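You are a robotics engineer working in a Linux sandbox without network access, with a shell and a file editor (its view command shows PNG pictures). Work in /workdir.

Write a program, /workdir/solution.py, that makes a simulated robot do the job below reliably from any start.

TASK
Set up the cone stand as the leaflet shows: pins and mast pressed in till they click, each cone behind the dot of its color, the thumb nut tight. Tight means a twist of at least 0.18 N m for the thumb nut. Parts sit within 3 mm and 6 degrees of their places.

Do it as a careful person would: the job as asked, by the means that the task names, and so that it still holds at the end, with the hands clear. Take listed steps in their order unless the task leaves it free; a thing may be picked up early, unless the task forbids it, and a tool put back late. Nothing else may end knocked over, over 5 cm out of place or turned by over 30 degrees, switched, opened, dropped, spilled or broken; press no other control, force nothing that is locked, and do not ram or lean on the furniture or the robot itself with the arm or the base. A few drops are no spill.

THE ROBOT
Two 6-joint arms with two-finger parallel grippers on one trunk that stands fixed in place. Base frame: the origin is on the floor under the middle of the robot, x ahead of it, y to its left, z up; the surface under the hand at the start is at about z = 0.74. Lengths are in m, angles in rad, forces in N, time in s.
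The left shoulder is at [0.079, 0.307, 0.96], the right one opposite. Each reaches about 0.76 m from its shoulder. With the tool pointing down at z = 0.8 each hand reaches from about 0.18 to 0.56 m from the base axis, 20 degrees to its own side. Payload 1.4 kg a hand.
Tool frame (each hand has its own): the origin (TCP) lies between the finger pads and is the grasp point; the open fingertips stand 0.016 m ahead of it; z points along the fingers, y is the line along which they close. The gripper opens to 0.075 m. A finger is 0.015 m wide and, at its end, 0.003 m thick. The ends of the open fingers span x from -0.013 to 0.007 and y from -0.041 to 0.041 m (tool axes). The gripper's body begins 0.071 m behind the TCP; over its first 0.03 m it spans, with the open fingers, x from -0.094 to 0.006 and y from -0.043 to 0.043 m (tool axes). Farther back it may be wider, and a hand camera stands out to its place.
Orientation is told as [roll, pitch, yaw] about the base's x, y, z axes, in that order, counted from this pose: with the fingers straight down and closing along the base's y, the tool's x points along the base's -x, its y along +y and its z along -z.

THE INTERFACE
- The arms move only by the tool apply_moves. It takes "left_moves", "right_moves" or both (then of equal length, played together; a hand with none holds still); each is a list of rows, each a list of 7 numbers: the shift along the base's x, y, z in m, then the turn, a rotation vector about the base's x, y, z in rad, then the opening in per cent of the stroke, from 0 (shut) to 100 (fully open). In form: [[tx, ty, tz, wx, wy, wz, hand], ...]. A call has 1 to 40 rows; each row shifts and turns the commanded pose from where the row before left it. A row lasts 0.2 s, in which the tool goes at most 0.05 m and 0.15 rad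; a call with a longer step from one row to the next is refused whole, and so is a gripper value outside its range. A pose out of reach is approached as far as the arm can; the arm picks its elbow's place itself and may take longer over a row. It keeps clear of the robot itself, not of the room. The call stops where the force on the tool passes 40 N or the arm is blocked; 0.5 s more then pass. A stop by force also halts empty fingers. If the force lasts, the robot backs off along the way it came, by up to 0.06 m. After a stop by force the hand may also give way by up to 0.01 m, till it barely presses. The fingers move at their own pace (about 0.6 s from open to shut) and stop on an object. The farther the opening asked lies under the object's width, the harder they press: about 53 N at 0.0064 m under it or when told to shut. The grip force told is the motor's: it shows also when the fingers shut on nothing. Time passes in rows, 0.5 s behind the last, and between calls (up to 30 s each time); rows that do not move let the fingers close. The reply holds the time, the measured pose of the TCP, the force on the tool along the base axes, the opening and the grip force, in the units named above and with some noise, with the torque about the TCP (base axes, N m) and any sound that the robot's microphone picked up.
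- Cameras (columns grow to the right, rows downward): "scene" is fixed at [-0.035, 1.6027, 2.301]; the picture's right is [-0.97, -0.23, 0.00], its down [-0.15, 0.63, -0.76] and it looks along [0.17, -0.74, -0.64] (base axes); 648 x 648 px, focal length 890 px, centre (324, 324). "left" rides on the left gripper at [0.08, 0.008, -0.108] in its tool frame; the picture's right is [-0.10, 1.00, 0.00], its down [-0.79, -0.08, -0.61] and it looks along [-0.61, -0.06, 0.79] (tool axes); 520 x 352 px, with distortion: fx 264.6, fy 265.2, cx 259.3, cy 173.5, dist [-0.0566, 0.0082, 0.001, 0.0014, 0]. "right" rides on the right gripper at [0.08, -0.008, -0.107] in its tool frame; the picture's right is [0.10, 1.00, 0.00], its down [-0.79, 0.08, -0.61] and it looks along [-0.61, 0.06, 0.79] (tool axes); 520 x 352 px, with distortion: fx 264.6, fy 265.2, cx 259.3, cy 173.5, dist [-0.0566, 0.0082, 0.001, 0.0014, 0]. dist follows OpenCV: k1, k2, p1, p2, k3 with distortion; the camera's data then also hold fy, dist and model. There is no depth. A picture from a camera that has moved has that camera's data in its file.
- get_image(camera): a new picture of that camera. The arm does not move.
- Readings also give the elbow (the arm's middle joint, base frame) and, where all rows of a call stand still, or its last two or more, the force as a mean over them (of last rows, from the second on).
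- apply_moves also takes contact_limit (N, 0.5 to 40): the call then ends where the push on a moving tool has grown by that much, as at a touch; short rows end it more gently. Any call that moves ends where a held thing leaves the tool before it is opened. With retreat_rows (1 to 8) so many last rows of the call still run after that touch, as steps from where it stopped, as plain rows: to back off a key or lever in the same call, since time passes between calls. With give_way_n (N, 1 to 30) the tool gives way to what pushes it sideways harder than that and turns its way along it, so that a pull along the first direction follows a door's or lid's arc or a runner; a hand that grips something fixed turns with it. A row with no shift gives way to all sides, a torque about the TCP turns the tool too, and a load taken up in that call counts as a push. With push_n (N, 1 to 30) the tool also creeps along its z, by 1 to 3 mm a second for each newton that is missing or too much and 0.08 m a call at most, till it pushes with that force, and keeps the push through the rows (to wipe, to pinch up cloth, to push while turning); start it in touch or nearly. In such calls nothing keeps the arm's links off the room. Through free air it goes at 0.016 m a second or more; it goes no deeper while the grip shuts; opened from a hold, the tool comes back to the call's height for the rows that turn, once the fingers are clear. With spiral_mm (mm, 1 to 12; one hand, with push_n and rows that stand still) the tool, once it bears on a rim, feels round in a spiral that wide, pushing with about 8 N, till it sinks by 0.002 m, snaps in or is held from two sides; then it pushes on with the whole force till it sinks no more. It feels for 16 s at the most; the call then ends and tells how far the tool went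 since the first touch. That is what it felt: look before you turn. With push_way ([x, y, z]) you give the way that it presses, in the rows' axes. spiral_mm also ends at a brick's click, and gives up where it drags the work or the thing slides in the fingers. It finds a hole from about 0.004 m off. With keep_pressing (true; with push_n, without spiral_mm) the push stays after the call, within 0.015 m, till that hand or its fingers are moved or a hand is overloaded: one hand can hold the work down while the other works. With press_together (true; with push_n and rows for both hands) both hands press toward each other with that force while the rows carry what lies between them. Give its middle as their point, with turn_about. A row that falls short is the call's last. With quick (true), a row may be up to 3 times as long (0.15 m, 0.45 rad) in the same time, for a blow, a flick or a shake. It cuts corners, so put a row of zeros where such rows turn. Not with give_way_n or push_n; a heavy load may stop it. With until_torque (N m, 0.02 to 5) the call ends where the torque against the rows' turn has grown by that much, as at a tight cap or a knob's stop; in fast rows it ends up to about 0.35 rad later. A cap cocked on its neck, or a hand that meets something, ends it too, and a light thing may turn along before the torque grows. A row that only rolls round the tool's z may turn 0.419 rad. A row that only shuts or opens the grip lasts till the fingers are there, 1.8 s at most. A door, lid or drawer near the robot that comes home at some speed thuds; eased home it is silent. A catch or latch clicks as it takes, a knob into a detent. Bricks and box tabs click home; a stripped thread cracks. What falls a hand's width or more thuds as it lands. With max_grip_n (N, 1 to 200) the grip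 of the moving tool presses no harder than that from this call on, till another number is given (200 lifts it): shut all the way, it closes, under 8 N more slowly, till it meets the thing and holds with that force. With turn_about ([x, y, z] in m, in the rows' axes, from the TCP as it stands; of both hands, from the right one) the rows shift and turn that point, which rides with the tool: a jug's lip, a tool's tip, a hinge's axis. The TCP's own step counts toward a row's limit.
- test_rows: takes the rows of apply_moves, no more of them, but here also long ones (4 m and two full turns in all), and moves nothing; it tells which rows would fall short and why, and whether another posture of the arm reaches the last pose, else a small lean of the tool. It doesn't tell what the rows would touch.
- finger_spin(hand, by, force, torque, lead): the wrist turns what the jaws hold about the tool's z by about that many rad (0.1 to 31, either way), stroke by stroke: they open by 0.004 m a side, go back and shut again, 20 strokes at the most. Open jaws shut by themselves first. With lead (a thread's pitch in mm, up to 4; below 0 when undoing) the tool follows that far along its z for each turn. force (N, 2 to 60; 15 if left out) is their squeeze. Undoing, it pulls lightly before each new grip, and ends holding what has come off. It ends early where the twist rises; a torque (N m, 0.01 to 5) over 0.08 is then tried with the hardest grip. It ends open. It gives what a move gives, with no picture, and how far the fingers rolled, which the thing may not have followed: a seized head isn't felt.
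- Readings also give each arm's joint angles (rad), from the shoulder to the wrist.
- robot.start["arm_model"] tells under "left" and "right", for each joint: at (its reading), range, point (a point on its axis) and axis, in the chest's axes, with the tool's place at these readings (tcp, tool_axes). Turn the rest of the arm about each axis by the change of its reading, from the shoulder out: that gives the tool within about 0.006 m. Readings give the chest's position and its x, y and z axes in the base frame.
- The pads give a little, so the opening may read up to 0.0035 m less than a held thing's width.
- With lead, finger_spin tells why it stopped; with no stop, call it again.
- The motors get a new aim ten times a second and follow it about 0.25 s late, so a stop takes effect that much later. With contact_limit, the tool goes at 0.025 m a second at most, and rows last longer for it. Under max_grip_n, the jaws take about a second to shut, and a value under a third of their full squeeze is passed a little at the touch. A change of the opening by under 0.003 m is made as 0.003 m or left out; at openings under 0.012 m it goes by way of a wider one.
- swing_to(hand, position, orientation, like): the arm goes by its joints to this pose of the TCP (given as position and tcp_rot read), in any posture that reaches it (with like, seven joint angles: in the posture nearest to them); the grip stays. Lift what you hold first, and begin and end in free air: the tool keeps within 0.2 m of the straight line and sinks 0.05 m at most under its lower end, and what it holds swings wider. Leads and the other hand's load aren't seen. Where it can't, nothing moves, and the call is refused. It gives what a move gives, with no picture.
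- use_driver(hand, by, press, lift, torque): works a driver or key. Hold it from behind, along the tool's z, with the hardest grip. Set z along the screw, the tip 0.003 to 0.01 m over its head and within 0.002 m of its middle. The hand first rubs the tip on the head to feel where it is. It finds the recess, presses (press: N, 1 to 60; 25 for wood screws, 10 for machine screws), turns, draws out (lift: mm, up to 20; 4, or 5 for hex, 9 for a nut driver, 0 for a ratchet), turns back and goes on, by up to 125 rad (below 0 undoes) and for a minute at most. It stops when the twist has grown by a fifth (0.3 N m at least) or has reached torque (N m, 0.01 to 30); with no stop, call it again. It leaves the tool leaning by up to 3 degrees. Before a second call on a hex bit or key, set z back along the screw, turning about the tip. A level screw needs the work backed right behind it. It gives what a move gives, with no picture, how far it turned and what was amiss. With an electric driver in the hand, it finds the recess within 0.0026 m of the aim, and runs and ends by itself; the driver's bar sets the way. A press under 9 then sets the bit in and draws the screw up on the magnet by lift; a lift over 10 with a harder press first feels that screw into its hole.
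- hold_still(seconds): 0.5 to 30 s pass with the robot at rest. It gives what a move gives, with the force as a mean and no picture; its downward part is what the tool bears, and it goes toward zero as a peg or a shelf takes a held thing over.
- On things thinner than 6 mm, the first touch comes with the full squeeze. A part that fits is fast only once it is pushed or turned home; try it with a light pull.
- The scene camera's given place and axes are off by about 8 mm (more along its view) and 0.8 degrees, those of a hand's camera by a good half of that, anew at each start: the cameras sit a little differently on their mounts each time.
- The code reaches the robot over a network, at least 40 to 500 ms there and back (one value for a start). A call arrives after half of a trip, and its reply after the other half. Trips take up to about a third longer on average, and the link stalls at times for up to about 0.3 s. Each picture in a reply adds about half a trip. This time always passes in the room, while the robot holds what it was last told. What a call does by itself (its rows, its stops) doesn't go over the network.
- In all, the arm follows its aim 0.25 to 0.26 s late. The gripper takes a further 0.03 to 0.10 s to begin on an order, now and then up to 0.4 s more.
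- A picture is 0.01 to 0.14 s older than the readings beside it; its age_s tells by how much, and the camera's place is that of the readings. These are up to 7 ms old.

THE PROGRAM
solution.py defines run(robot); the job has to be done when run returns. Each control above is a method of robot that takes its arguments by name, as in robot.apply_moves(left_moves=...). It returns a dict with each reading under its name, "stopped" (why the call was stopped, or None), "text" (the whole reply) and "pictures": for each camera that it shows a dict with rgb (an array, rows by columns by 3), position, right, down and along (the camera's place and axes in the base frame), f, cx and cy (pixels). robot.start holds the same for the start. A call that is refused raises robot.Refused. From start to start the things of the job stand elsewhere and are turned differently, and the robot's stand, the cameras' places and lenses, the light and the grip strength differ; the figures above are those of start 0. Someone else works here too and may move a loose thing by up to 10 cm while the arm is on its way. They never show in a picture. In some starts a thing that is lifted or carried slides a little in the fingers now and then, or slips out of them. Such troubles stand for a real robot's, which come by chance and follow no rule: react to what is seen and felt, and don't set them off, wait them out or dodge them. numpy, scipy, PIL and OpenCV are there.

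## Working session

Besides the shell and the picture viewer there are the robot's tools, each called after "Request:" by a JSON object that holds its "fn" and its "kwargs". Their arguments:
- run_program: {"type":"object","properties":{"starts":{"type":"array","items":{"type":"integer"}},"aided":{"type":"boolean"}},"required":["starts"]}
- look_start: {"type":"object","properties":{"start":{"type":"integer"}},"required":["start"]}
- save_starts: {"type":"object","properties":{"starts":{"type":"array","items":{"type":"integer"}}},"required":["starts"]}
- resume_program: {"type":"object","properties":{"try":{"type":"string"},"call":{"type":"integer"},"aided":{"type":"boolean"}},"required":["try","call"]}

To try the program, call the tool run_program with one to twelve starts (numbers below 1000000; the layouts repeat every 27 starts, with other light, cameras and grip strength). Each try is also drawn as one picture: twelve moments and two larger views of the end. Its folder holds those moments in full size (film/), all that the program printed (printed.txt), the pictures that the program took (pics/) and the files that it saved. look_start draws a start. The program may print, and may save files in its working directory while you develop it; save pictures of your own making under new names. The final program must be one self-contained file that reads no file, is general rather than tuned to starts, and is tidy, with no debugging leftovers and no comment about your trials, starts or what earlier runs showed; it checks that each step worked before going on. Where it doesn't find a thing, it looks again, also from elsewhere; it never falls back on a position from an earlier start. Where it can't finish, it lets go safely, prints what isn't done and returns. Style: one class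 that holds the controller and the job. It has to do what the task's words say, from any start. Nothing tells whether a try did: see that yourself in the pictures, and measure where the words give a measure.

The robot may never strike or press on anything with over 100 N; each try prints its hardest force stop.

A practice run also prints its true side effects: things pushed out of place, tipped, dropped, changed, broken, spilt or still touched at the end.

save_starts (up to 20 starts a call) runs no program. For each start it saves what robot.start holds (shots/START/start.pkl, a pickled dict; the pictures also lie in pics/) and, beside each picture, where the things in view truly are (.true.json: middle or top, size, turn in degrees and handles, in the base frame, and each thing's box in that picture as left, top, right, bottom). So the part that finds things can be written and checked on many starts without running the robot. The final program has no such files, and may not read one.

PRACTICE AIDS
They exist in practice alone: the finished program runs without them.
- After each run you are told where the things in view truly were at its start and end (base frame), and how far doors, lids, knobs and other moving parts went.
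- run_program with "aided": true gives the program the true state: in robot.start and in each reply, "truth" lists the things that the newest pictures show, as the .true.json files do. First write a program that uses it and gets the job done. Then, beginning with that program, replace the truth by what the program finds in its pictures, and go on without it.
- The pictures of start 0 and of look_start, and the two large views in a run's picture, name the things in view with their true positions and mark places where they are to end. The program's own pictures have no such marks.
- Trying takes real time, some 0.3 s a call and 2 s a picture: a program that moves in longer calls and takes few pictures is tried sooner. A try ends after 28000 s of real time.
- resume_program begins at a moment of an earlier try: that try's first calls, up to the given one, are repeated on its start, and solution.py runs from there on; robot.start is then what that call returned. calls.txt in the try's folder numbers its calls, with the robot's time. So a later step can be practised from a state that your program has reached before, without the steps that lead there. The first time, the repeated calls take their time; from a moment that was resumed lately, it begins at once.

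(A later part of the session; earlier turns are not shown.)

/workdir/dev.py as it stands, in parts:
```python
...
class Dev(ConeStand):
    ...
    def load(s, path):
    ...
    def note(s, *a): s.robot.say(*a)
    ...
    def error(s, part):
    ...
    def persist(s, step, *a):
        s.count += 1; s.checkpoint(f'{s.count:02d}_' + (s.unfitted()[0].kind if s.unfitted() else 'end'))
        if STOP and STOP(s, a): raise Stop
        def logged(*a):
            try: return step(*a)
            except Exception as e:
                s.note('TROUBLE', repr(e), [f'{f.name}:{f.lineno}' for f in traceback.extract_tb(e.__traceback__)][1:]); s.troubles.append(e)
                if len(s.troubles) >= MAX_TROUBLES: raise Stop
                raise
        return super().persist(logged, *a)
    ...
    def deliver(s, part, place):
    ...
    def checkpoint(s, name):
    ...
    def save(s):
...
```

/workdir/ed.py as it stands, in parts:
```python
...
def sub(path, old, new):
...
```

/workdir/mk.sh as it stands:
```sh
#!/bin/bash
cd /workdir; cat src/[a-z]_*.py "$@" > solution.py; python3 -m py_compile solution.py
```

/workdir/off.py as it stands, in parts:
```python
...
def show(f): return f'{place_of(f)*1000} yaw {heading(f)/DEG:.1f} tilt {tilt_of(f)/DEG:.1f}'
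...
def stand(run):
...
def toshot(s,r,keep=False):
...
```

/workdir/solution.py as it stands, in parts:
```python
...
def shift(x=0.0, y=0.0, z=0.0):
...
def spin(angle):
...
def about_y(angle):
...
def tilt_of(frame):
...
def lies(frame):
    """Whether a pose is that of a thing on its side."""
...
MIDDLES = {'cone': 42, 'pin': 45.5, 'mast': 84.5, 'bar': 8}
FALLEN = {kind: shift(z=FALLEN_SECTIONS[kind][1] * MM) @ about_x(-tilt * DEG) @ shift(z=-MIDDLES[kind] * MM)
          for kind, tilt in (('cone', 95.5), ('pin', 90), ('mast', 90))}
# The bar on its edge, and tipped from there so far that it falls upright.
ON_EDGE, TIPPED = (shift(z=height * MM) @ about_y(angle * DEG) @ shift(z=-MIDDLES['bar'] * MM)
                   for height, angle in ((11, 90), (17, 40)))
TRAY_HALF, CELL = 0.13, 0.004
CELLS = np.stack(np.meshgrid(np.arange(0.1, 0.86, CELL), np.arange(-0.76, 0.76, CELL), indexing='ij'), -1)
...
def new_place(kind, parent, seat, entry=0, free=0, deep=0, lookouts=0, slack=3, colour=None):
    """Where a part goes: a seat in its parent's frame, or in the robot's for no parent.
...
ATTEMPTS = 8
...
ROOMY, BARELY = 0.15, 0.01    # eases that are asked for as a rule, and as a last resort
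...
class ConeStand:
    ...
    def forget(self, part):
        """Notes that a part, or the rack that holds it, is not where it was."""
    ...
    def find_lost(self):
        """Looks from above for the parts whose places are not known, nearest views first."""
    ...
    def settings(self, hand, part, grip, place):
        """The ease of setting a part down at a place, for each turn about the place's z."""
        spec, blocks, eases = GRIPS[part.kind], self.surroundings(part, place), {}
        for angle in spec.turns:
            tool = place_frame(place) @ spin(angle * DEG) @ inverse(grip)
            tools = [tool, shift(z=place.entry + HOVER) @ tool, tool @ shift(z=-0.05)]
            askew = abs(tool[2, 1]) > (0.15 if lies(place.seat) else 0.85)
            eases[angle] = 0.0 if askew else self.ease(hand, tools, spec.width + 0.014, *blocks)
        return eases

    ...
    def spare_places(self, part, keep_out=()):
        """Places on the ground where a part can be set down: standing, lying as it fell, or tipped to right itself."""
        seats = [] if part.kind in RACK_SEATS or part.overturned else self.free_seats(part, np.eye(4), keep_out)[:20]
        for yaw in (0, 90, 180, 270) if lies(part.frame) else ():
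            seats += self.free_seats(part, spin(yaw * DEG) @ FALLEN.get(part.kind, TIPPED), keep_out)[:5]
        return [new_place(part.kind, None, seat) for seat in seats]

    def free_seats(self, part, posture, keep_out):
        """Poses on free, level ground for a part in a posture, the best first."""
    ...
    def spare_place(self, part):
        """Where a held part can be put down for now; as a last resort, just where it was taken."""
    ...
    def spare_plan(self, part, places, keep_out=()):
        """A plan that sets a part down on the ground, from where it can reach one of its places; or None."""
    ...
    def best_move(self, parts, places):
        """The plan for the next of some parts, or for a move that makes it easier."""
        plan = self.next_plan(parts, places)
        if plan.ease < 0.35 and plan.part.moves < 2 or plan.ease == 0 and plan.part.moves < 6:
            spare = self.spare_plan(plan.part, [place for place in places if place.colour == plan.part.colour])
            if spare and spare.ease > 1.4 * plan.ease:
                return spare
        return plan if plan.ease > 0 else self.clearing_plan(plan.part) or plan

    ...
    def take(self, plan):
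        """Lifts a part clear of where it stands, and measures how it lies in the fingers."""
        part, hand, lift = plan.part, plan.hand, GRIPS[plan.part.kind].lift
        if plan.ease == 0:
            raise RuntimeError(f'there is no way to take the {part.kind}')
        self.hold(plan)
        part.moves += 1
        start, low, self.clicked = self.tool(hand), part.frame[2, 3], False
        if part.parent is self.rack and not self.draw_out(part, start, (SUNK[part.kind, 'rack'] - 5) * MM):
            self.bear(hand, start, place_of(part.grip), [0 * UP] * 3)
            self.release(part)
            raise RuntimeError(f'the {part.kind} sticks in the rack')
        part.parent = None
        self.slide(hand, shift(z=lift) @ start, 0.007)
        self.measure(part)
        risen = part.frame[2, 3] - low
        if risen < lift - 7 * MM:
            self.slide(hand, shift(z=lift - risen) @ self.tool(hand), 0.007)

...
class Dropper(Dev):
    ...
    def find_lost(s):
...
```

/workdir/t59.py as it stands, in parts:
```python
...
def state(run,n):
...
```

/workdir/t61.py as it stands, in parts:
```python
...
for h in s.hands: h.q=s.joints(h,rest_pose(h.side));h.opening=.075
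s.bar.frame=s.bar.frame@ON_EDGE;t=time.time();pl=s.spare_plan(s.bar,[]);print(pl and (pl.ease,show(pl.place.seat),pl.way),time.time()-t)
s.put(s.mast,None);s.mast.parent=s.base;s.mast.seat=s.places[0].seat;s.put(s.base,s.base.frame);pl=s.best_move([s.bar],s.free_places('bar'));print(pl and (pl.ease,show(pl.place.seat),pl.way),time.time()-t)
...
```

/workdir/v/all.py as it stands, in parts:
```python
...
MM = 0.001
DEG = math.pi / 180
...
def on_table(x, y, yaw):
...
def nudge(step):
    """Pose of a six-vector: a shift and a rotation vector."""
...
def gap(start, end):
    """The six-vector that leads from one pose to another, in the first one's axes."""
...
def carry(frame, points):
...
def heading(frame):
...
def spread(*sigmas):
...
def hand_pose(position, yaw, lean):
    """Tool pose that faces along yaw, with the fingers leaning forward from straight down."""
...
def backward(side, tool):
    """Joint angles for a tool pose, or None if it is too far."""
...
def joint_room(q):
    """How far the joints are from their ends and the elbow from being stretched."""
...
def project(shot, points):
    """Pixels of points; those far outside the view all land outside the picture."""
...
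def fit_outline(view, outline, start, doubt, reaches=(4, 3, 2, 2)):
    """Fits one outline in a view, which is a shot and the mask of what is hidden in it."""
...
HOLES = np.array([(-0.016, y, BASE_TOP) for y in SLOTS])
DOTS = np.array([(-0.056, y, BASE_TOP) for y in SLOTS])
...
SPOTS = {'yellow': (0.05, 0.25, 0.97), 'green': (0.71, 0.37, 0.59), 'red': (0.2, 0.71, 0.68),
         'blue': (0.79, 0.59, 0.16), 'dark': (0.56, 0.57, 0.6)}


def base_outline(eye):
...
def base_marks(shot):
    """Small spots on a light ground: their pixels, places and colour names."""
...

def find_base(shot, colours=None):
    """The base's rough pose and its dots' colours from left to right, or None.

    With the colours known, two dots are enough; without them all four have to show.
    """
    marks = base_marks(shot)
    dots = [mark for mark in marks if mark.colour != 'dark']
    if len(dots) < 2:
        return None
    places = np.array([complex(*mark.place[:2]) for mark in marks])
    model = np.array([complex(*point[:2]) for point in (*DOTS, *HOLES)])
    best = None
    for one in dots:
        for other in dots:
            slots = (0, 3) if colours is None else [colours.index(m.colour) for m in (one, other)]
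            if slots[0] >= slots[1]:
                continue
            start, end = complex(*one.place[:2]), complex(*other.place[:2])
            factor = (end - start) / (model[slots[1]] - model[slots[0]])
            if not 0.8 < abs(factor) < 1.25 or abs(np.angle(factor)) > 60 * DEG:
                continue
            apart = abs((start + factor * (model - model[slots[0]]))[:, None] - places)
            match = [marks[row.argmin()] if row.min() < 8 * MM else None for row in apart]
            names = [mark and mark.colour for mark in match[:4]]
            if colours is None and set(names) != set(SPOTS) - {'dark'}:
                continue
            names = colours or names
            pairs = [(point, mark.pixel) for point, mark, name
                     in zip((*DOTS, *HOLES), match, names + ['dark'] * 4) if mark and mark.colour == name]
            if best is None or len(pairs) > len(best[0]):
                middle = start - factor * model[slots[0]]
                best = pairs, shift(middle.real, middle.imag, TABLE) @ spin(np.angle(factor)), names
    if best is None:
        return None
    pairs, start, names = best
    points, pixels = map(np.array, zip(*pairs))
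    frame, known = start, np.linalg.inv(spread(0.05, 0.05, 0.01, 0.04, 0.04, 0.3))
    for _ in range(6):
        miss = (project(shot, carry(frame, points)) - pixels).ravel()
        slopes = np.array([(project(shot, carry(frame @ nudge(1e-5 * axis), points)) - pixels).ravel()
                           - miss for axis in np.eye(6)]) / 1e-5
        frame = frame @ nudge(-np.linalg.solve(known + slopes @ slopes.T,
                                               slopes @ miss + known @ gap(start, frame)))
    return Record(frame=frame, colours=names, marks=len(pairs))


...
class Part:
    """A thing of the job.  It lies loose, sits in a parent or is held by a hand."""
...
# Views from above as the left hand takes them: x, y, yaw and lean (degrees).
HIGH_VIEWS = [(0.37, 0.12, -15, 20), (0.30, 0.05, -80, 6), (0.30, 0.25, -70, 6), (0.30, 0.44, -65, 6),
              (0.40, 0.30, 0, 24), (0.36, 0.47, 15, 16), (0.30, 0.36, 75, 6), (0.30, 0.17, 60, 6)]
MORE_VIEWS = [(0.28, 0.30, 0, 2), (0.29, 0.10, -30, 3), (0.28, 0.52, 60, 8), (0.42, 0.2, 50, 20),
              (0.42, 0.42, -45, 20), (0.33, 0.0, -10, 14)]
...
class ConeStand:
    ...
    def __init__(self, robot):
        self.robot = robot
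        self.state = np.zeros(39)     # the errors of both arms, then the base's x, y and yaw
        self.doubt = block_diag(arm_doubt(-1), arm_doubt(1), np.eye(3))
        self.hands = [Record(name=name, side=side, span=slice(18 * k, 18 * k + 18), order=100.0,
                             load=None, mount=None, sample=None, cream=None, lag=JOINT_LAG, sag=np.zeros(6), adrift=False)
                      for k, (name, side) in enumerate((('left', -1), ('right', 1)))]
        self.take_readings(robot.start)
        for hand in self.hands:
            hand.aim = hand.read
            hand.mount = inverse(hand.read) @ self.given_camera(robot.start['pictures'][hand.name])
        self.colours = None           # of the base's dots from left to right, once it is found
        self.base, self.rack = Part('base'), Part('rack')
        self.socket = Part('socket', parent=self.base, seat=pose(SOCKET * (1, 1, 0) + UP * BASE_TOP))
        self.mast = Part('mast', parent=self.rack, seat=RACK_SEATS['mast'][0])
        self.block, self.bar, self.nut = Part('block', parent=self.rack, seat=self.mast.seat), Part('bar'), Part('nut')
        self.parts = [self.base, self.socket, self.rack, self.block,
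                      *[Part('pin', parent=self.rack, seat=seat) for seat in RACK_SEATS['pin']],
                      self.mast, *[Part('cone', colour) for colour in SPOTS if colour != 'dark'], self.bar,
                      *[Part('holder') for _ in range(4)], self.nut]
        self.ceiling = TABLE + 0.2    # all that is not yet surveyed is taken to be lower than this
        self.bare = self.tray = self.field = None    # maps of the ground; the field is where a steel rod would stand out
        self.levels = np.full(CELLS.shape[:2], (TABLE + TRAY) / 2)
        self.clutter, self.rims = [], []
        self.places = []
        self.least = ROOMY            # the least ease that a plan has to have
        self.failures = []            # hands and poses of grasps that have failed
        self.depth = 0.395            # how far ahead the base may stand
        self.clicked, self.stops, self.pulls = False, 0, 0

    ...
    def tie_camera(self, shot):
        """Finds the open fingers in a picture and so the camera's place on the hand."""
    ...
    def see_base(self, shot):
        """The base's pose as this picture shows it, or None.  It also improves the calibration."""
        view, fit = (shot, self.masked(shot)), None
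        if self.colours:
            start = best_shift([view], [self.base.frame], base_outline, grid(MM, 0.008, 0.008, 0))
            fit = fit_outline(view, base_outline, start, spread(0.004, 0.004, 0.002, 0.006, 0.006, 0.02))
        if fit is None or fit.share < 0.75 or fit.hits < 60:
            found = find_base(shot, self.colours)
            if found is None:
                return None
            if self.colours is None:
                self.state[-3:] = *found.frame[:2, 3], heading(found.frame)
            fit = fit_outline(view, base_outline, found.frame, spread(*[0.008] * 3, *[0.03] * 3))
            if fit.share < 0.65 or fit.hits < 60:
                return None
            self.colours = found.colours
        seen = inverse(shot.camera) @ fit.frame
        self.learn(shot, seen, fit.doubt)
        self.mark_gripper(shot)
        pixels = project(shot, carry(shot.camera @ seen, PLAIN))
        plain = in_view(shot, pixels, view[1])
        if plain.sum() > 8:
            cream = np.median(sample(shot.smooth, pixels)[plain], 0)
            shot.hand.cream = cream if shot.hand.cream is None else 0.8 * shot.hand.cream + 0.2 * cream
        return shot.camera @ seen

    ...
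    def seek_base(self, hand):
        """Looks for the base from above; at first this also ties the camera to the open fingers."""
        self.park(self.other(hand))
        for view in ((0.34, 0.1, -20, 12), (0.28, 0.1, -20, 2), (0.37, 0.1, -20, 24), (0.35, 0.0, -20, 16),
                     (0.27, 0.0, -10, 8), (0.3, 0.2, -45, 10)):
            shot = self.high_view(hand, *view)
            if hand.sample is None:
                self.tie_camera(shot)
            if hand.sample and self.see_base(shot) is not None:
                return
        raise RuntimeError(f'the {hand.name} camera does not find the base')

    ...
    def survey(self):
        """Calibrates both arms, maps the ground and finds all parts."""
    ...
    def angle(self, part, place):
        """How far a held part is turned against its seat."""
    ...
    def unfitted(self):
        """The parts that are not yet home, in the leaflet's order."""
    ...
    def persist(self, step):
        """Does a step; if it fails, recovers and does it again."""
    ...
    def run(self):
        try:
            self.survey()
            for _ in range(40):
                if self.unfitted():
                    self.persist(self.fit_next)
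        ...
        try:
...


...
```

View /workdir/v/a.png

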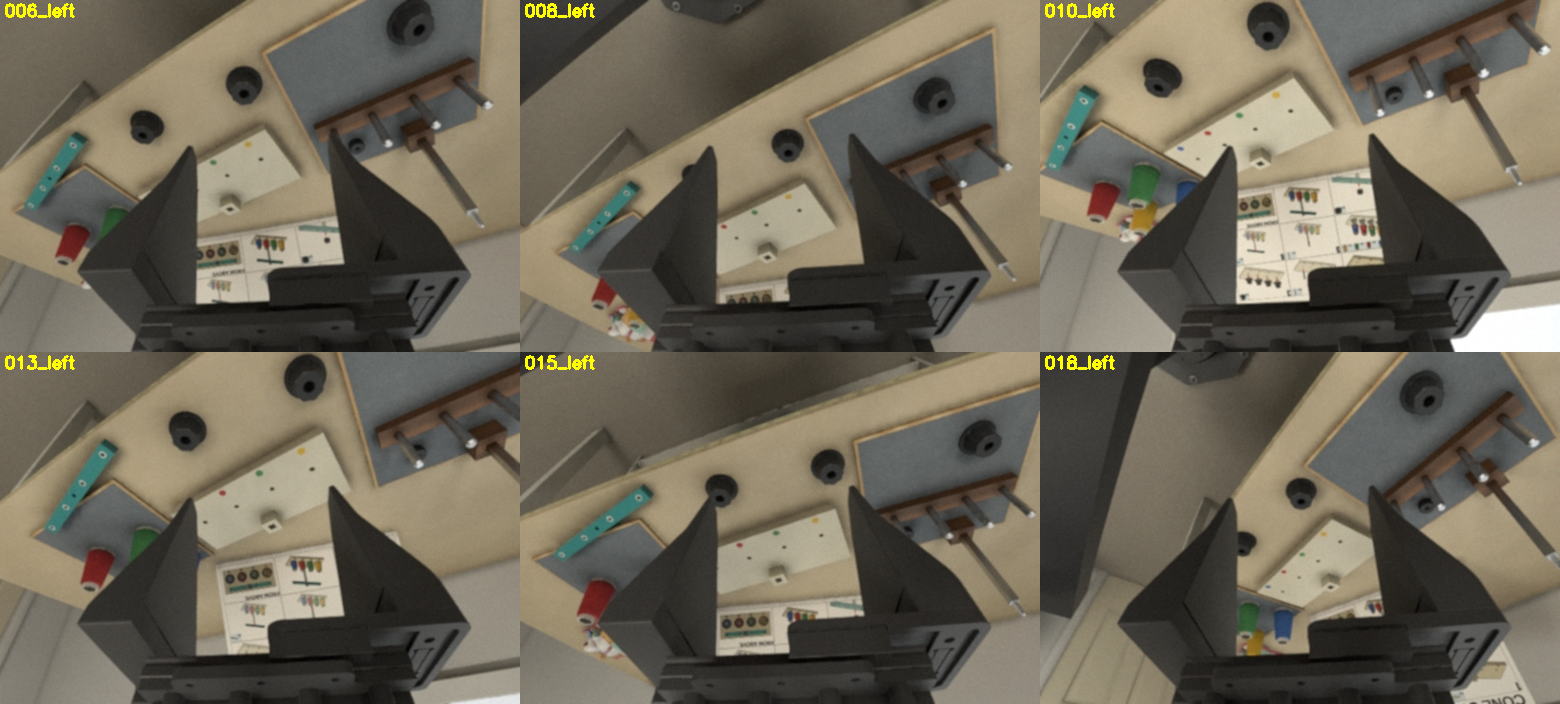

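```bash
cd /workdir && cat > t62.py <<'EOF'
from off import *
run='037_start230';L=load(run)['shots'];s=stand(run)
for r in L:
    sh=toshot(s,r);h=sh.hand
    if h.sample is None: s.tie_camera(sh);print('tie',h.sample is not None)
    M=base_marks(sh);f=find_base(sh)
    print(r['n'],[(m.colour[0],tuple(np.int32(m.place[:2]*1000).tolist())) for m in M if abs(m.place[0]-.52)<.08 and abs(m.place[1]+.09)<.17],f and (f.marks,show(f.frame)))
    if f:
        fit=fit_outline((sh,sh.hidden),base_outline,f.frame,spread(*[0.008]*3,*[0.03]*3));print('   ',fit.share,fit.hits)
EOF
python3 t62.py
```

```text
tie True
5 [('d', (445, 32)), ('y', (521, -1)), ('d', (564, 2)), ('g', (532, -78)), ('d', (575, -75)), ('d', (526, -241))] None
7 [('d', (444, 35)), ('y', (519, 1)), ('d', (562, 5)), ('g', (530, -74)), ('r', (541, -153)), ('d', (573, -71)), ('d', (583, -149))] None
9 [('d', (448, 26)), ('y', (525, -3)), ('d', (443, -160)), ('d', (569, 0)), ('g', (537, -82)), ('d', (582, -79)), ('r', (549, -162))] None
11 [('y', (509, -2)), ('d', (551, 1)), ('g', (520, -78)), ('d', (563, -74)), ('r', (532, -156)), ('d', (575, -152)), ('d', (589, -233))] None
13 [('y', (512, -1)), ('g', (524, -77)), ('d', (554, 3)), ('r', (537, -155)), ('d', (568, -72)), ('d', (581, -150))] None
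15 [('d', (449, 30)), ('y', (528, 3)), ('d', (571, 7)), ('g', (539, -74))] None
```

```bash
cd /workdir && cat ed.py && cat > e31.py <<'EOF'
from ed import *
src=open(B).read()
i=src.index('def find_base(')
src=src[:i]+'''def find_base(shot, colours=None):
    """Rough poses that the base may have, each under its dots' colours from left to right.

    With the colours known, two dots are enough; without them three have to show.
    """
    marks, found = base_marks(shot), {}
    places = np.array([complex(*mark.place[:2]) for mark in marks])
    model = np.array([complex(*point[:2]) for point in (*DOTS, *HOLES)])
    dots = [mark for mark in marks if mark.colour in COLOURS]
    for (one, other), (first, last) in itertools.product(itertools.permutations(dots, 2), itertools.combinations(range(4), 2)):
        start, end = complex(*one.place[:2]), complex(*other.place[:2])
        factor = (end - start) / (model[last] - model[first])
        if not 0.8 < abs(factor) < 1.25 or abs(np.angle(factor)) > 60 * DEG:
            continue
        distances = abs((start + factor * (model - model[first]))[:, None] - places)
        match = [marks[row.argmin()] if row.min() < 8 * MM else None for row in distances]
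        names = [mark and mark.colour for mark in match[:4]]
        unseen = [colour for colour in COLOURS if colour not in names] + [None]
        names = colours or tuple(name if name in COLOURS else unseen[0] for name in names)
        if set(names) != set(COLOURS) or (names[first], names[last]) != (one.colour, other.colour):
            continue
        pairs = [(point, mark.pixel) for point, mark, name in zip((*DOTS, *HOLES), match, [*names, *['dark'] * 4])
                 if mark and mark.colour == name]
        if names not in found or len(pairs) > len(found[names][1]):
            middle = start - factor * model[first]
            found[names] = on_table(middle.real, middle.imag, np.angle(factor)), pairs
    return {names: fit_points(shot, start, *map(np.array, zip(*pairs))) for names, (start, pairs) in found.items()}


def fit_points(shot, start, points, pixels):
    """The nearly level pose close to a start at which points show at some pixels."""
    frame, known = start, np.linalg.inv(spread(0.05, 0.05, 0.01, 0.04, 0.04, 0.3))
    for _ in range(6):
        miss = (project(shot, carry(frame, points)) - pixels).ravel()
        slopes = np.array([(project(shot, carry(frame @ nudge(1e-5 * axis), points)) - pixels).ravel()
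                           - miss for axis in np.eye(6)]) / 1e-5
        frame = frame @ nudge(-np.linalg.solve(known + slopes @ slopes.T,
                                               slopes @ miss + known @ gap(start, frame)))
    return frame
'''
open(B,'w').write(src)
sub(B,"""         'blue': (0.79, 0.59, 0.16), 'dark': (0.56, 0.57, 0.6)}
""","""         'blue': (0.79, 0.59, 0.16), 'dark': (0.56, 0.57, 0.6)}
COLOURS = ('yellow', 'green', 'red', 'blue')
""")
sub(D,"[Part('cone', colour) for colour in SPOTS if colour != 'dark']","[Part('cone', colour) for colour in COLOURS]")
sub(D,"""            found = find_base(shot, self.colours)
            if found is None:
                return None
            if self.colours is None:
                self.state[-3:] = *found.frame[:2, 3], heading(found.frame)
            fit = fit_outline(view, base_outline, found.frame, spread(*[0.008] * 3, *[0.03] * 3))
            if fit.share < 0.65 or fit.hits < 60:
                return None
            self.colours = found.colours
""","""            fits = {colours: fit_outline(view, base_outline, start, spread(*[0.008] * 3, *[0.03] * 3))
                    for colours, start in find_base(shot, self.colours).items()}
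            colours = max(fits, key=lambda key: fits[key].hits, default=None)
            fit = fits.pop(colours, None)
            if fit is None or fit.share < 0.65 or fit.hits < 60 or any(rival.hits > 0.85 * fit.hits for rival in fits.values()):
                return None
            if self.colours is None:
                self.colours, self.state[-3:] = colours, (*fit.frame[:2, 3], heading(fit.frame))
""")
sub(D,"""        for view in ((0.34, 0.1, -20, 12), (0.28, 0.1, -20, 2), (0.37, 0.1, -20, 24), (0.35, 0.0, -20, 16),
                     (0.27, 0.0, -10, 8), (0.3, 0.2, -45, 10)):
""","""        for view in BASE_VIEWS + HIGH_VIEWS + MORE_VIEWS:
""")
sub(D,"""HIGH_VIEWS = [""","""BASE_VIEWS = [(0.34, 0.1, -20, 12), (0.37, 0.1, -20, 24), (0.28, 0.1, -20, 2), (0.35, 0.0, -20, 16),
              (0.27, 0.0, -10, 8), (0.3, 0.2, -45, 10), (0.38, 0.02, -15, 32)]
HIGH_VIEWS = [""")
sub(G,"""            self.survey()
""","""            self.persist(self.survey)
""")
EOF
cp -r src old/src_037 && python3 e31.py && cat > t63.py <<'EOF'
from off import *
# first finding of the base, colours unknown, in all survey shots
import collections
C=collections.Counter()
for run in sys.argv[1:]:
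    L=[r for r in load(run)['shots'] if 'survey' in r['tag']][:26];out=''
    for r in L:
        s=stand(run);h=s.hands[r['hand']=='right'];h.mount=r['mount'];r0=dict(r,state=np.zeros(39),rgb=r['rgb']);sh=toshot(s,r0)
        if r is L[0]: s.tie_camera(sh)
        f=s.see_base(sh)
        k='.' if f is None else 'o' if s.colours==('yellow','green','red','blue') else 'X';out+=k;C[k]+=1
        if k=='X': print(run,r['n'],s.colours)
    print(run,out)
print(C)
EOF
python3 t63.py 037_start230 $(cd runs; ls -d 037_start2[12]* 037_start23[36] 034_* | head -16)
cat > t64.py <<'EOF'
from off import *
for v in BASE_VIEWS+HIGH_VIEWS+MORE_VIEWS:
    x,y,yaw,lean=v;print(v,round(joint_room(backward(-1,hand_pose((x,y,1.0),yaw*DEG,lean*DEG))),2),end='; ')
EOF
python3 t64.py
```

```text
import re
def sub(path, old, new):
    t=open(path).read(); assert t.count(old)==1, (t.count(old), old[:60]); open(path,'w').write(t.replace(old,new))
def method(path, name, new):
    """replace a def (method or function) up to the next def/comment at the same indentation"""
    t=open(path).read(); m=re.search(r'^( *)(@staticmethod\n *)?def '+name+r'\(', t, re.M); ind=m.group(1)
    e=re.compile(r'\n\n+(?= {0,%d}\S)'%len(ind)).search(t, m.end()); end=e.start() if e else len(t.rstrip('\n'))
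    if not new: end=e.end()
    open(path,'w').write(t[:m.start()]+new.strip('\n')+t[end:])
A,B,C,D,E_,F,G=['src/'+n+'.py' for n in 'a_geo b_vis c_parts d_ctl e_see f_plan g_job'.split()]
037_start230 ..ooo.
034_start135 oooooooo....ooooo.oo....oo
034_start136 ooooooo.....ooooo.ooo..ooo
034_start137 oooooooo....ooooooo.....oo
034_start138 ooooooo.....oooo..oo....o.
034_start141 ooooo.ooo....oooo.oo.....o
034_start146 oooo.ooo....oooo.ooo....oo
034_start148 ooooooooo.....ooooooo.o..o
034_start149 .oooooooo.....ooooo.ooo..o
034_start150 ooooooooo......ooooo.o.o..
034_start154 o.oooooo......oooooo..o..o
034_start157 ooooooo.....oooo..oo....o.
034_start161 ooooooo.....oooo.oo.....oo
037_start216 ooooooo.....ooooo.oo....oo
037_start217 ooooo.o.....ooooo.ooo..oo.
037_start219 ooooooo.....oooo..oo....oo
037_start221 ooooooo.....oooo.ooo....o.
Counter({'o': 257, '.': 165})
(0.34, 0.1, -20, 12) 0.29; (0.37, 0.1, -20, 24) 0.4; (0.28, 0.1, -20, 2) 0.14; (0.35, 0.0, -20, 16) 0.23; (0.27, 0.0, -10, 8) 0.14; (0.3, 0.2, -45, 10) 0.29; (0.38, 0.02, -15, 32) 0.36; (0.37, 0.12, -15, 20) 0.38; (0.3, 0.05, -80, 6) 0.15; (0.3, 0.25, -70, 6) 0.19; (0.3, 0.44, -65, 6) 0.13; (0.4, 0.3, 0, 24) 0.44; (0.36, 0.47, 15, 16) 0.37; (0.3, 0.36, 75, 6) 0.18; (0.3, 0.17, 60, 6) 0.14; (0.28, 0.3, 0, 2) 0.17; (0.29, 0.1, -30, 3) 0.15; (0.28, 0.52, 60, 8) 0.24; (0.42, 0.2, 50, 20) 0.2; (0.42, 0.42, -45, 20) 0.21; (0.33, 0.0, -10, 14) 0.19; 
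```

```bash
cd /workdir && python3 - <<'EOF'
from ed import *
sub('dev.py',"""        s.count += 1; s.checkpoint(f'{s.count:02d}_' + (s.unfitted()[0].kind if s.unfitted() else 'end'))
""","""        if s.places: s.count += 1; s.checkpoint(f'{s.count:02d}_' + (s.unfitted()[0].kind if s.unfitted() else 'end'))
""")
EOF
for r in 223 228; do echo == $r; sed -n '/TEST bar/,/RESULT bar/p' runs/037_start$r/log.txt | grep -v "stroke\|press\|checkpoint\|  fit \|lookouts\|wide\|    at " | cut -c1-210 | head -42; done; grep -h "  inspect bar\|inspected" runs/037_*/log.txt | grep -A1 "inspect bar" | grep -v "^--" | cut -c1-200
```

```text
== 223
[269 t476] TEST bar
[269 t476] GRASP bar  right az 270 lean 15 follow 1 roll 0 past 0 ease 0.35 [ 310.2 -442.   747.2] yaw -7.3 tilt 4.7
[278 t490]   shut 21.6
[280 t492] measure bar [0.95] marks 0/0 grip [-0.2  0.7 -0.1 -0.1  0.3  0.2]
[281 t501] DROP bar on edge
[283 t506] TROUBLE RuntimeError('the bar has left the fingers') ['step:2754', 'fit_next:2517', 'deliver:2730', 'check_hold:2528']
[283 t506] recover
[297 t526] INSPECT bar [ 266.  -689.3  753.4] yaw -122.5 tilt 113.1 ERR [-34.4  48.8   2.3] tilt 113.1/0
[303 t542]   inspect bar [[0.56, 0.35, 0.56], [0.7, 0.7, 0.77]] -1.2000000000000004 -89.4
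[303 t542]   inspected True [ 263.  -693.8  760.2] yaw -134.0 tilt 179.1 ERR [-42.6  38.9   4.2] tilt 179.1/0
[303 t542] FOUND bar [ 263.  -693.8  760.2] yaw -134.0 tilt 179.1 None ERR [-42.6  38.9   4.2] tilt 179.1/0
[303 t542] GRASP cone red right az 60 lean 15 follow 1 roll 0 past 0 ease 0.99 [ 402.2 -496.   746.1] yaw -89.7 tilt 0.3
[312 t582]   shut 45.6
[313 t585]    >> stopped in row 4 (right hand): the held thing left the tool; the commanded pose is now the measured one
[313 t585] TROUBLE RuntimeError('the right arm was stopped (stopped in row 4 (right hand): the held thing left the tool; the commanded pose is now the measured one)') ['step:2754', 'fit_next:2510', 'take:2123',
[313 t585] recover
[314 t586]    >> stopped in row 2 (right hand): the held thing left the tool; the commanded pose is now the measured one
[316 t588] TROUBLE RuntimeError('the cone has left the fingers') ['recover:2534', 'check_hold:2528']
[316 t588] recover
[332 t609] FOUND cone [ 404.  -494.4  749.1] yaw -89.5 tilt 0.4 None ERR [1.6 0.4 1.1] tilt 0.4/0
[332 t609] GRASP cone red right az 60 lean 15 follow 1 roll 0 past 0 ease 0.99 [ 404.  -494.4  749.1] yaw -89.5 tilt 0.4
[340 t622]   shut 45.2
[342 t624] measure cone [0.86] marks 0/0 grip [ 0.1 -0.4  0.2 -0.8 -0.1 -0.2]
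[342 t624] DELIVER cone None [ 376. -472.  748.] yaw 0.0 tilt 0.0
[344 t625] measure cone [0.87] marks 0/0 grip [-0.  -0.5  1.   0.8 -0.4 -0.1]
[346 t628] measure cone [0.92] marks 0/0 grip [-0.1 -0.3  0.3  0.2 -0.1 -0.2]
[352 t634]   placed False ERR [ 0.8 -1.8  1.5] tilt 0.5/0
[352 t634] GRASP cone red right az 330 lean 15 follow 1 roll 0 past 0 ease 0.99 [ 379.2 -472.5  749.5] yaw 0.7 tilt 0.5
[362 t648]   shut 45.2
[364 t649] measure cone [0.89] marks 0/0 grip [-1.   0.5 -0.8 -0.3 -0.2 -0.6]
[364 t649] DELIVER cone None [ 376. -472.  748.] yaw 0.0 tilt 0.0
[366 t650] measure cone [0.88] marks 0/0 grip [-0.1  0.   0.1 -0.  -0.1 -0.6]
[368 t652] measure cone [0.93] marks 0/0 grip [-0.2  0.   0.3 -0.1 -0.1 -0.8]
[374 t659]   placed False ERR [ 0.8 -1.7  1.3] tilt 0.5/0
[374 t659] TROUBLE RuntimeError('there is no way to take the bar') ['step:2754', 'fit_next:2510', 'take:2114']
[374 t659] recover
[382 t671] TROUBLE RuntimeError('there is no way to take the bar') ['step:2754', 'fit_next:2510', 'take:2114']
[382 t671] recover
[389 t684] TROUBLE RuntimeError('there is no way to take the bar') ['step:2754', 'fit_next:2510', 'take:2114']
[389 t684] recover
[396 t697] TROUBLE RuntimeError('there is no way to take the bar') ['step:2754', 'fit_next:2510', 'take:2114']
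[396 t697] GAVE UP a step keeps failing
== 228
[302 t658] TEST bar
[302 t658] GRASP bar  right az 270 lean 15 follow 1 roll 0 past 0 ease 0.18 [ 305.1 -376.8  740.1] yaw -1.1 tilt 7.4
[314 t686]   shut 21.8
[316 t688] measure bar [0.96] marks 0/0 grip [-0.3  0.7  0.5  0.2  1.  -0. ]
[317 t696] DROP bar on edge
[319 t701] TROUBLE RuntimeError('the bar has left the fingers') ['step:2754', 'fit_next:2517', 'deliver:2730', 'check_hold:2528']
[319 t701] recover
[333 t723] INSPECT bar [ 352.  -576.5  739. ] yaw 47.2 tilt 2.6 ERR [-0.3 -3.2 -1. ] tilt 2.6/0
[339 t739]   inspect bar [[0.95, 0.98, 0.95], [0.56, 0.56, 0.94]] 132.2 0.0
[339 t739]   inspected True [ 352.5 -576.5  738.5] yaw 47.2 tilt 0.8 ERR [-0.  -3.3 -1.5] tilt 0.8/0
[339 t739] FOUND bar [ 352.5 -576.5  738.5] yaw 47.2 tilt 0.8 None ERR [-0.  -3.3 -1.5] tilt 0.8/0
[339 t739] GRASP bar  right az 270 lean 15 follow 1 roll 0 past 0 ease 0.18 [ 352.5 -576.5  738.5] yaw 47.2 tilt 0.8
[347 t781]   shut 21.8
[349 t783] measure bar [0.93] marks 0/0 grip [-0.1  0.9  0.5 -0.   0.2  0. ]
[349 t783] DELIVER bar None [ 304. -100.  740.] yaw 0.0 tilt 0.0
[351 t793] measure bar [0.91] marks 255/286 grip [ 0.6  1.  -2.4  0.4 -0.6 -0.2]
[353 t795] measure bar [0.93] marks 171/189 grip [-0.8  0.6  0.1 -0.   0.6  0.1]
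[358 t800]   placed False ERR [ 0.9 -0.8  1.2] tilt 0.6/0
[358 t800] GRASP bar  left az 270 lean 44 follow 1 roll 0 past 0 ease 0.18 [304.8 -98.7 741.2] yaw 0.1 tilt 0.6
[370 t822]   shut 21.8
[372 t824] measure bar [0.89] marks 34/35 grip [ 0.2  1.8 -2.9  0.6  0.4 -0.3]
[373 t826] DELIVER bar mast [508.2  24.7 923. ] yaw 2.8 tilt 0.0
[374 t829]    >> stopped in row 7 (left hand): the held thing left the tool; the commanded pose is now the measured one
[374 t829] TROUBLE RuntimeError('the bar has left the fingers') ['step:2754', 'fit_next:2517', 'deliver:2731', 'deliver:2666', 'deliver:2166', 'travel:1303', 'follow:1190', 'check_hold:2528']
[374 t829] recover
[390 t857] INSPECT bar [ 367.5 -103.7  741.5] yaw 5.1 tilt 0.9 ERR [ 3.7 -3.6 -3.5] tilt 0.9/177
[396 t866]   inspect bar [[0.86, 0.85, 0.84], [0.62, 0.83, 0.94]] -86.80000000000001 6.0
[396 t866]   inspected True [ 364.1 -100.5  761.3] yaw -176.4 tilt 177.5 ERR [ 0.3 -0.6  0.3] tilt 177.5/177
[396 t866] FOUND bar [ 364.1 -100.5  761.3] yaw -176.4 tilt 177.5 None ERR [ 0.3 -0.6  0.3] tilt 177.5/177
[396 t866] GRASP cone green right az 105 lean 48 follow 1 roll 0 past 0 ease 0.60 [ 467.  -218.2  746.7] yaw -88.8 tilt 0.4
[404 t906]   shut 44.0
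[406 t908] measure cone [0.84] marks 256/316 grip [ 0.1  0.1  0.3  2.6  1.6 -0.8]
[406 t908] DELIVER cone None [412. 236. 748.] yaw 0.0 tilt 0.0
[408 t915] measure cone [0.83] marks 0/0 grip [ 0.4 -0.3 -1.5 -0.7 -0.9  0.1]
[410 t918] measure cone [0.88] marks 0/0 grip [-0.2 -0.1  0.2  0.4  0.4 -0.7]
[416 t925]   placed False ERR [ -3.1 -14.3   4.7] tilt 0.6/0
[416 t925] GRASP holder  right az 150 lean 12 follow 1 roll 0 past 0 ease 1.00 [348.   80.5 741.7] yaw -90.1 tilt 0.4
[425 t941]   shut 38.1
[427 t943] measure holder [0.88] marks 111/124 grip [ 4.9 -2.1 -2.2 -0.9  0.2 -0.2]
[427 t943] DELIVER holder None [316. 104. 740.] yaw 0.0 tilt 0.0
[429 t945] measure holder [0.95] marks 105/105 grip [ 0.1 -0.3 -1.  -0.2 -0.7 -0.3]
[431 t947] measure holder [0.98] marks 90/90 grip [-0.3 -1.3  1.7  0.5  0.3 -0.3]
[428 t875]   inspect bar [[0.98, 0.94, 0.95], [0.55, 0.72, 0.94]] 118.80000000000001 0.0
[428 t875]   inspected True [ 309.9 -689.9  744.9] yaw 47.0 tilt 1.6 ERR [-3.7 -4.6  4.9] tilt 1.6/0
[243 t505]   inspect bar [[0.99, 0.91, 0.96], [0.44, 0.66, 0.92]] 123.4 1.7999999999999998
[243 t505]   inspected True [ 364.6 -469.7  748.7] yaw 0.1 tilt 0.4 ERR [ 1.2 -1.   0.7] tilt 0.4/0
[239 t518]   inspect bar [[0.99, 0.97, 0.94], [0.58, 0.64, 0.77]] 123.80000000000001 1.7999999999999998
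[239 t518]   inspected True [ 227.  -626.7  748. ] yaw -1.4 tilt 1.6 ERR [-4.8  0.9  4. ] tilt 1.6/2
[371 t818]   inspect bar [[0.99, 0.95, 0.94], [0.55, 0.55, 0.94]] 129.2 0.0
[371 t818]   inspected True [ 336.3 -577.1  741.3] yaw 49.9 tilt 1.0 ERR [-2.6 -0.9  1.3] tilt 1.0/0
[303 t542]   inspect bar [[0.56, 0.35, 0.56], [0.7, 0.7, 0.77]] -1.2000000000000004 -89.4
[303 t542]   inspected True [ 263.  -693.8  760.2] yaw -134.0 tilt 179.1 ERR [-42.6  38.9   4.2] tilt 179.1/0
[339 t739]   inspect bar [[0.95, 0.98, 0.95], [0.56, 0.56, 0.94]] 132.2 0.0
[339 t739]   inspected True [ 352.5 -576.5  738.5] yaw 47.2 tilt 0.8 ERR [-0.  -3.3 -1.5] tilt 0.8/0
[396 t866]   inspect bar [[0.86, 0.85, 0.84], [0.62, 0.83, 0.94]] -86.80000000000001 6.0
[396 t866]   inspected True [ 364.1 -100.5  761.3] yaw -176.4 tilt 177.5 ERR [ 0.3 -0.6  0.3] tilt 177.5/177
[483 t910]   inspect bar [[0.99, 0.94, 0.98], [0.62, 0.6, 0.52]] 124.19999999999999 0.6
[483 t910]   inspected True [ 344.5 -688.   743.6] yaw 48.0 tilt 1.0 ERR [3.  0.8 3.6] tilt 1.0/0
[484 t968]   inspect bar [[0.99, 0.98, 0.85], [0.54, 0.65, 0.91]] 115.4 10.2
[484 t968]   inspected True [ 351.5 -529.1  741.6] yaw -0.1 tilt 0.5 ERR [-0.7 -1.1  1.6] tilt 0.5/0
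```

```bash
cd /workdir && cat > e32.py <<'EOF'
from ed import *
sub(C,"""# The bar on its edge, and tipped from there so far that it falls upright.
ON_EDGE, TIPPED = (shift(z=height * MM) @ about_y(angle * DEG) @ shift(z=-MIDDLES['bar'] * MM)
                   for height, angle in ((11, 90), (17, 40)))
""","""# The bar on its edge; tipped off its edge so far that it falls upright; and tipped off its back toward its edge.
ON_EDGE, OFF_EDGE, OFF_BACK = (shift(z=height * MM) @ about_y(angle * DEG) @ shift(z=-MIDDLES['bar'] * MM)
                               for height, angle in ((11, 90), (16, 40), (16, 117)))
""")
sub(F,"""        for yaw in (0, 90, 180, 270) if lies(part.frame) else ():
            seats += self.free_seats(part, spin(yaw * DEG) @ FALLEN.get(part.kind, TIPPED), keep_out)[:5]
""","""        posture = FALLEN.get(part.kind, OFF_BACK if tilt_of(part.frame) > 135 * DEG else OFF_EDGE)
        for yaw in range(0, 360, 45 if part.overturned else 90) if lies(part.frame) else ():
            seats += self.free_seats(part, spin(yaw * DEG) @ posture, keep_out)[:5]
""")
sub(F,"(0.15 if lies(place.seat) else 0.85)","(0.15 if lies(place.seat) and part is not self.bar else 0.92)")
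sub(F,"plan.ease == 0 and plan.part.moves < 6","plan.ease == 0 and plan.part.moves < 9")
sub(G,"""        if plan.ease == 0:
            raise RuntimeError(f'there is no way to take""","""        if plan.ease == 0:
            self.forget(part)
            raise RuntimeError(f'there is no way to take""")
EOF
python3 e32.py && cat > x11.py <<'EOF'

# the bar is tipped onto its edge and its back, and then has to be righted
LIMIT = 1500; MAX_TROUBLES = 8; ATTEMPTS = 4
class Tipper(Dev):
    goal = None
    def spare_places(s, part, keep_out=()):
        if s.goal is None or part is not s.bar: return super().spare_places(part, keep_out)
        posture = shift(z=0.016) @ about_y(s.goal * DEG) @ shift(z=-0.008)
        return [new_place('bar', None, seat) for yaw in range(0, 360, 45) for seat in s.free_seats(part, spin(yaw * DEG) @ posture, keep_out)[:5]]
    def inspect(s, part):
        s.note('INSPECT', part.kind, show(part.frame), s.error(part))
        ok = super().inspect(part); s.note('  inspected', ok, show(part.frame), s.error(part)); return ok
def run(robot):
    s = Tipper(robot)
    try:
        s.survey(); bar = s.bar; back = False
        for k in range(7):
            def step():
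                s.find_lost(); t = tilt_of(bar.frame) / DEG
                s.goal = None if back or k > 3 else 63 if t < 50 else 140
                if s.goal is None and t < 50: raise Stop
                if bar.hand: s.deliver(bar, s.spare_place(bar)); s.find_lost(); return
                plan = s.spare_plan(bar, []); s.least = BARELY; plan = plan or s.spare_plan(bar, []); s.least = ROOMY
                if plan is None: print('no plan from', round(t)); raise Stop
                s.take(plan); s.deliver(bar, plan.place); s.find_lost()
                print(f'from {t:.0f} via {tilt_of(plan.place.seat)/DEG:.0f} ease {plan.ease:.2f}:', s.error(bar))
            s.persist(step); back |= tilt_of(bar.frame) > 135 * DEG
    except Stop: pass
    except Exception as e: print('CRASH', repr(e)); s.note('CRASH', traceback.format_exc())
    finally: s.save()
EOF
./mk.sh dev.py x11.py && python3 -c "import ast;ast.parse(open('solution.py').read())" && sed -i 's/^s.bar.frame=s.bar.frame@ON_EDGE;/s.bar.frame=s.bar.frame@s.bar.rolled(math.pi);/; /^for run,n in/,+2d' t61.py && python3 t61.py
```

```text
(np.float64(0.6696510792417073), '[ 359.  -621.   759.6] yaw -135.0 tilt 117.0', namespace(azimuth=1.5707963267948966, lean=0.2617993877991494, follow=1, roll=0.0, past=0.0)) 1.3114936351776123
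(np.float64(0.6696510792417073), '[ 359.  -621.   759.6] yaw -135.0 tilt 117.0', namespace(azimuth=1.5707963267948966, lean=0.2617993877991494, follow=1, roll=0.0, past=0.0)) 2.9099271297454834
None
```

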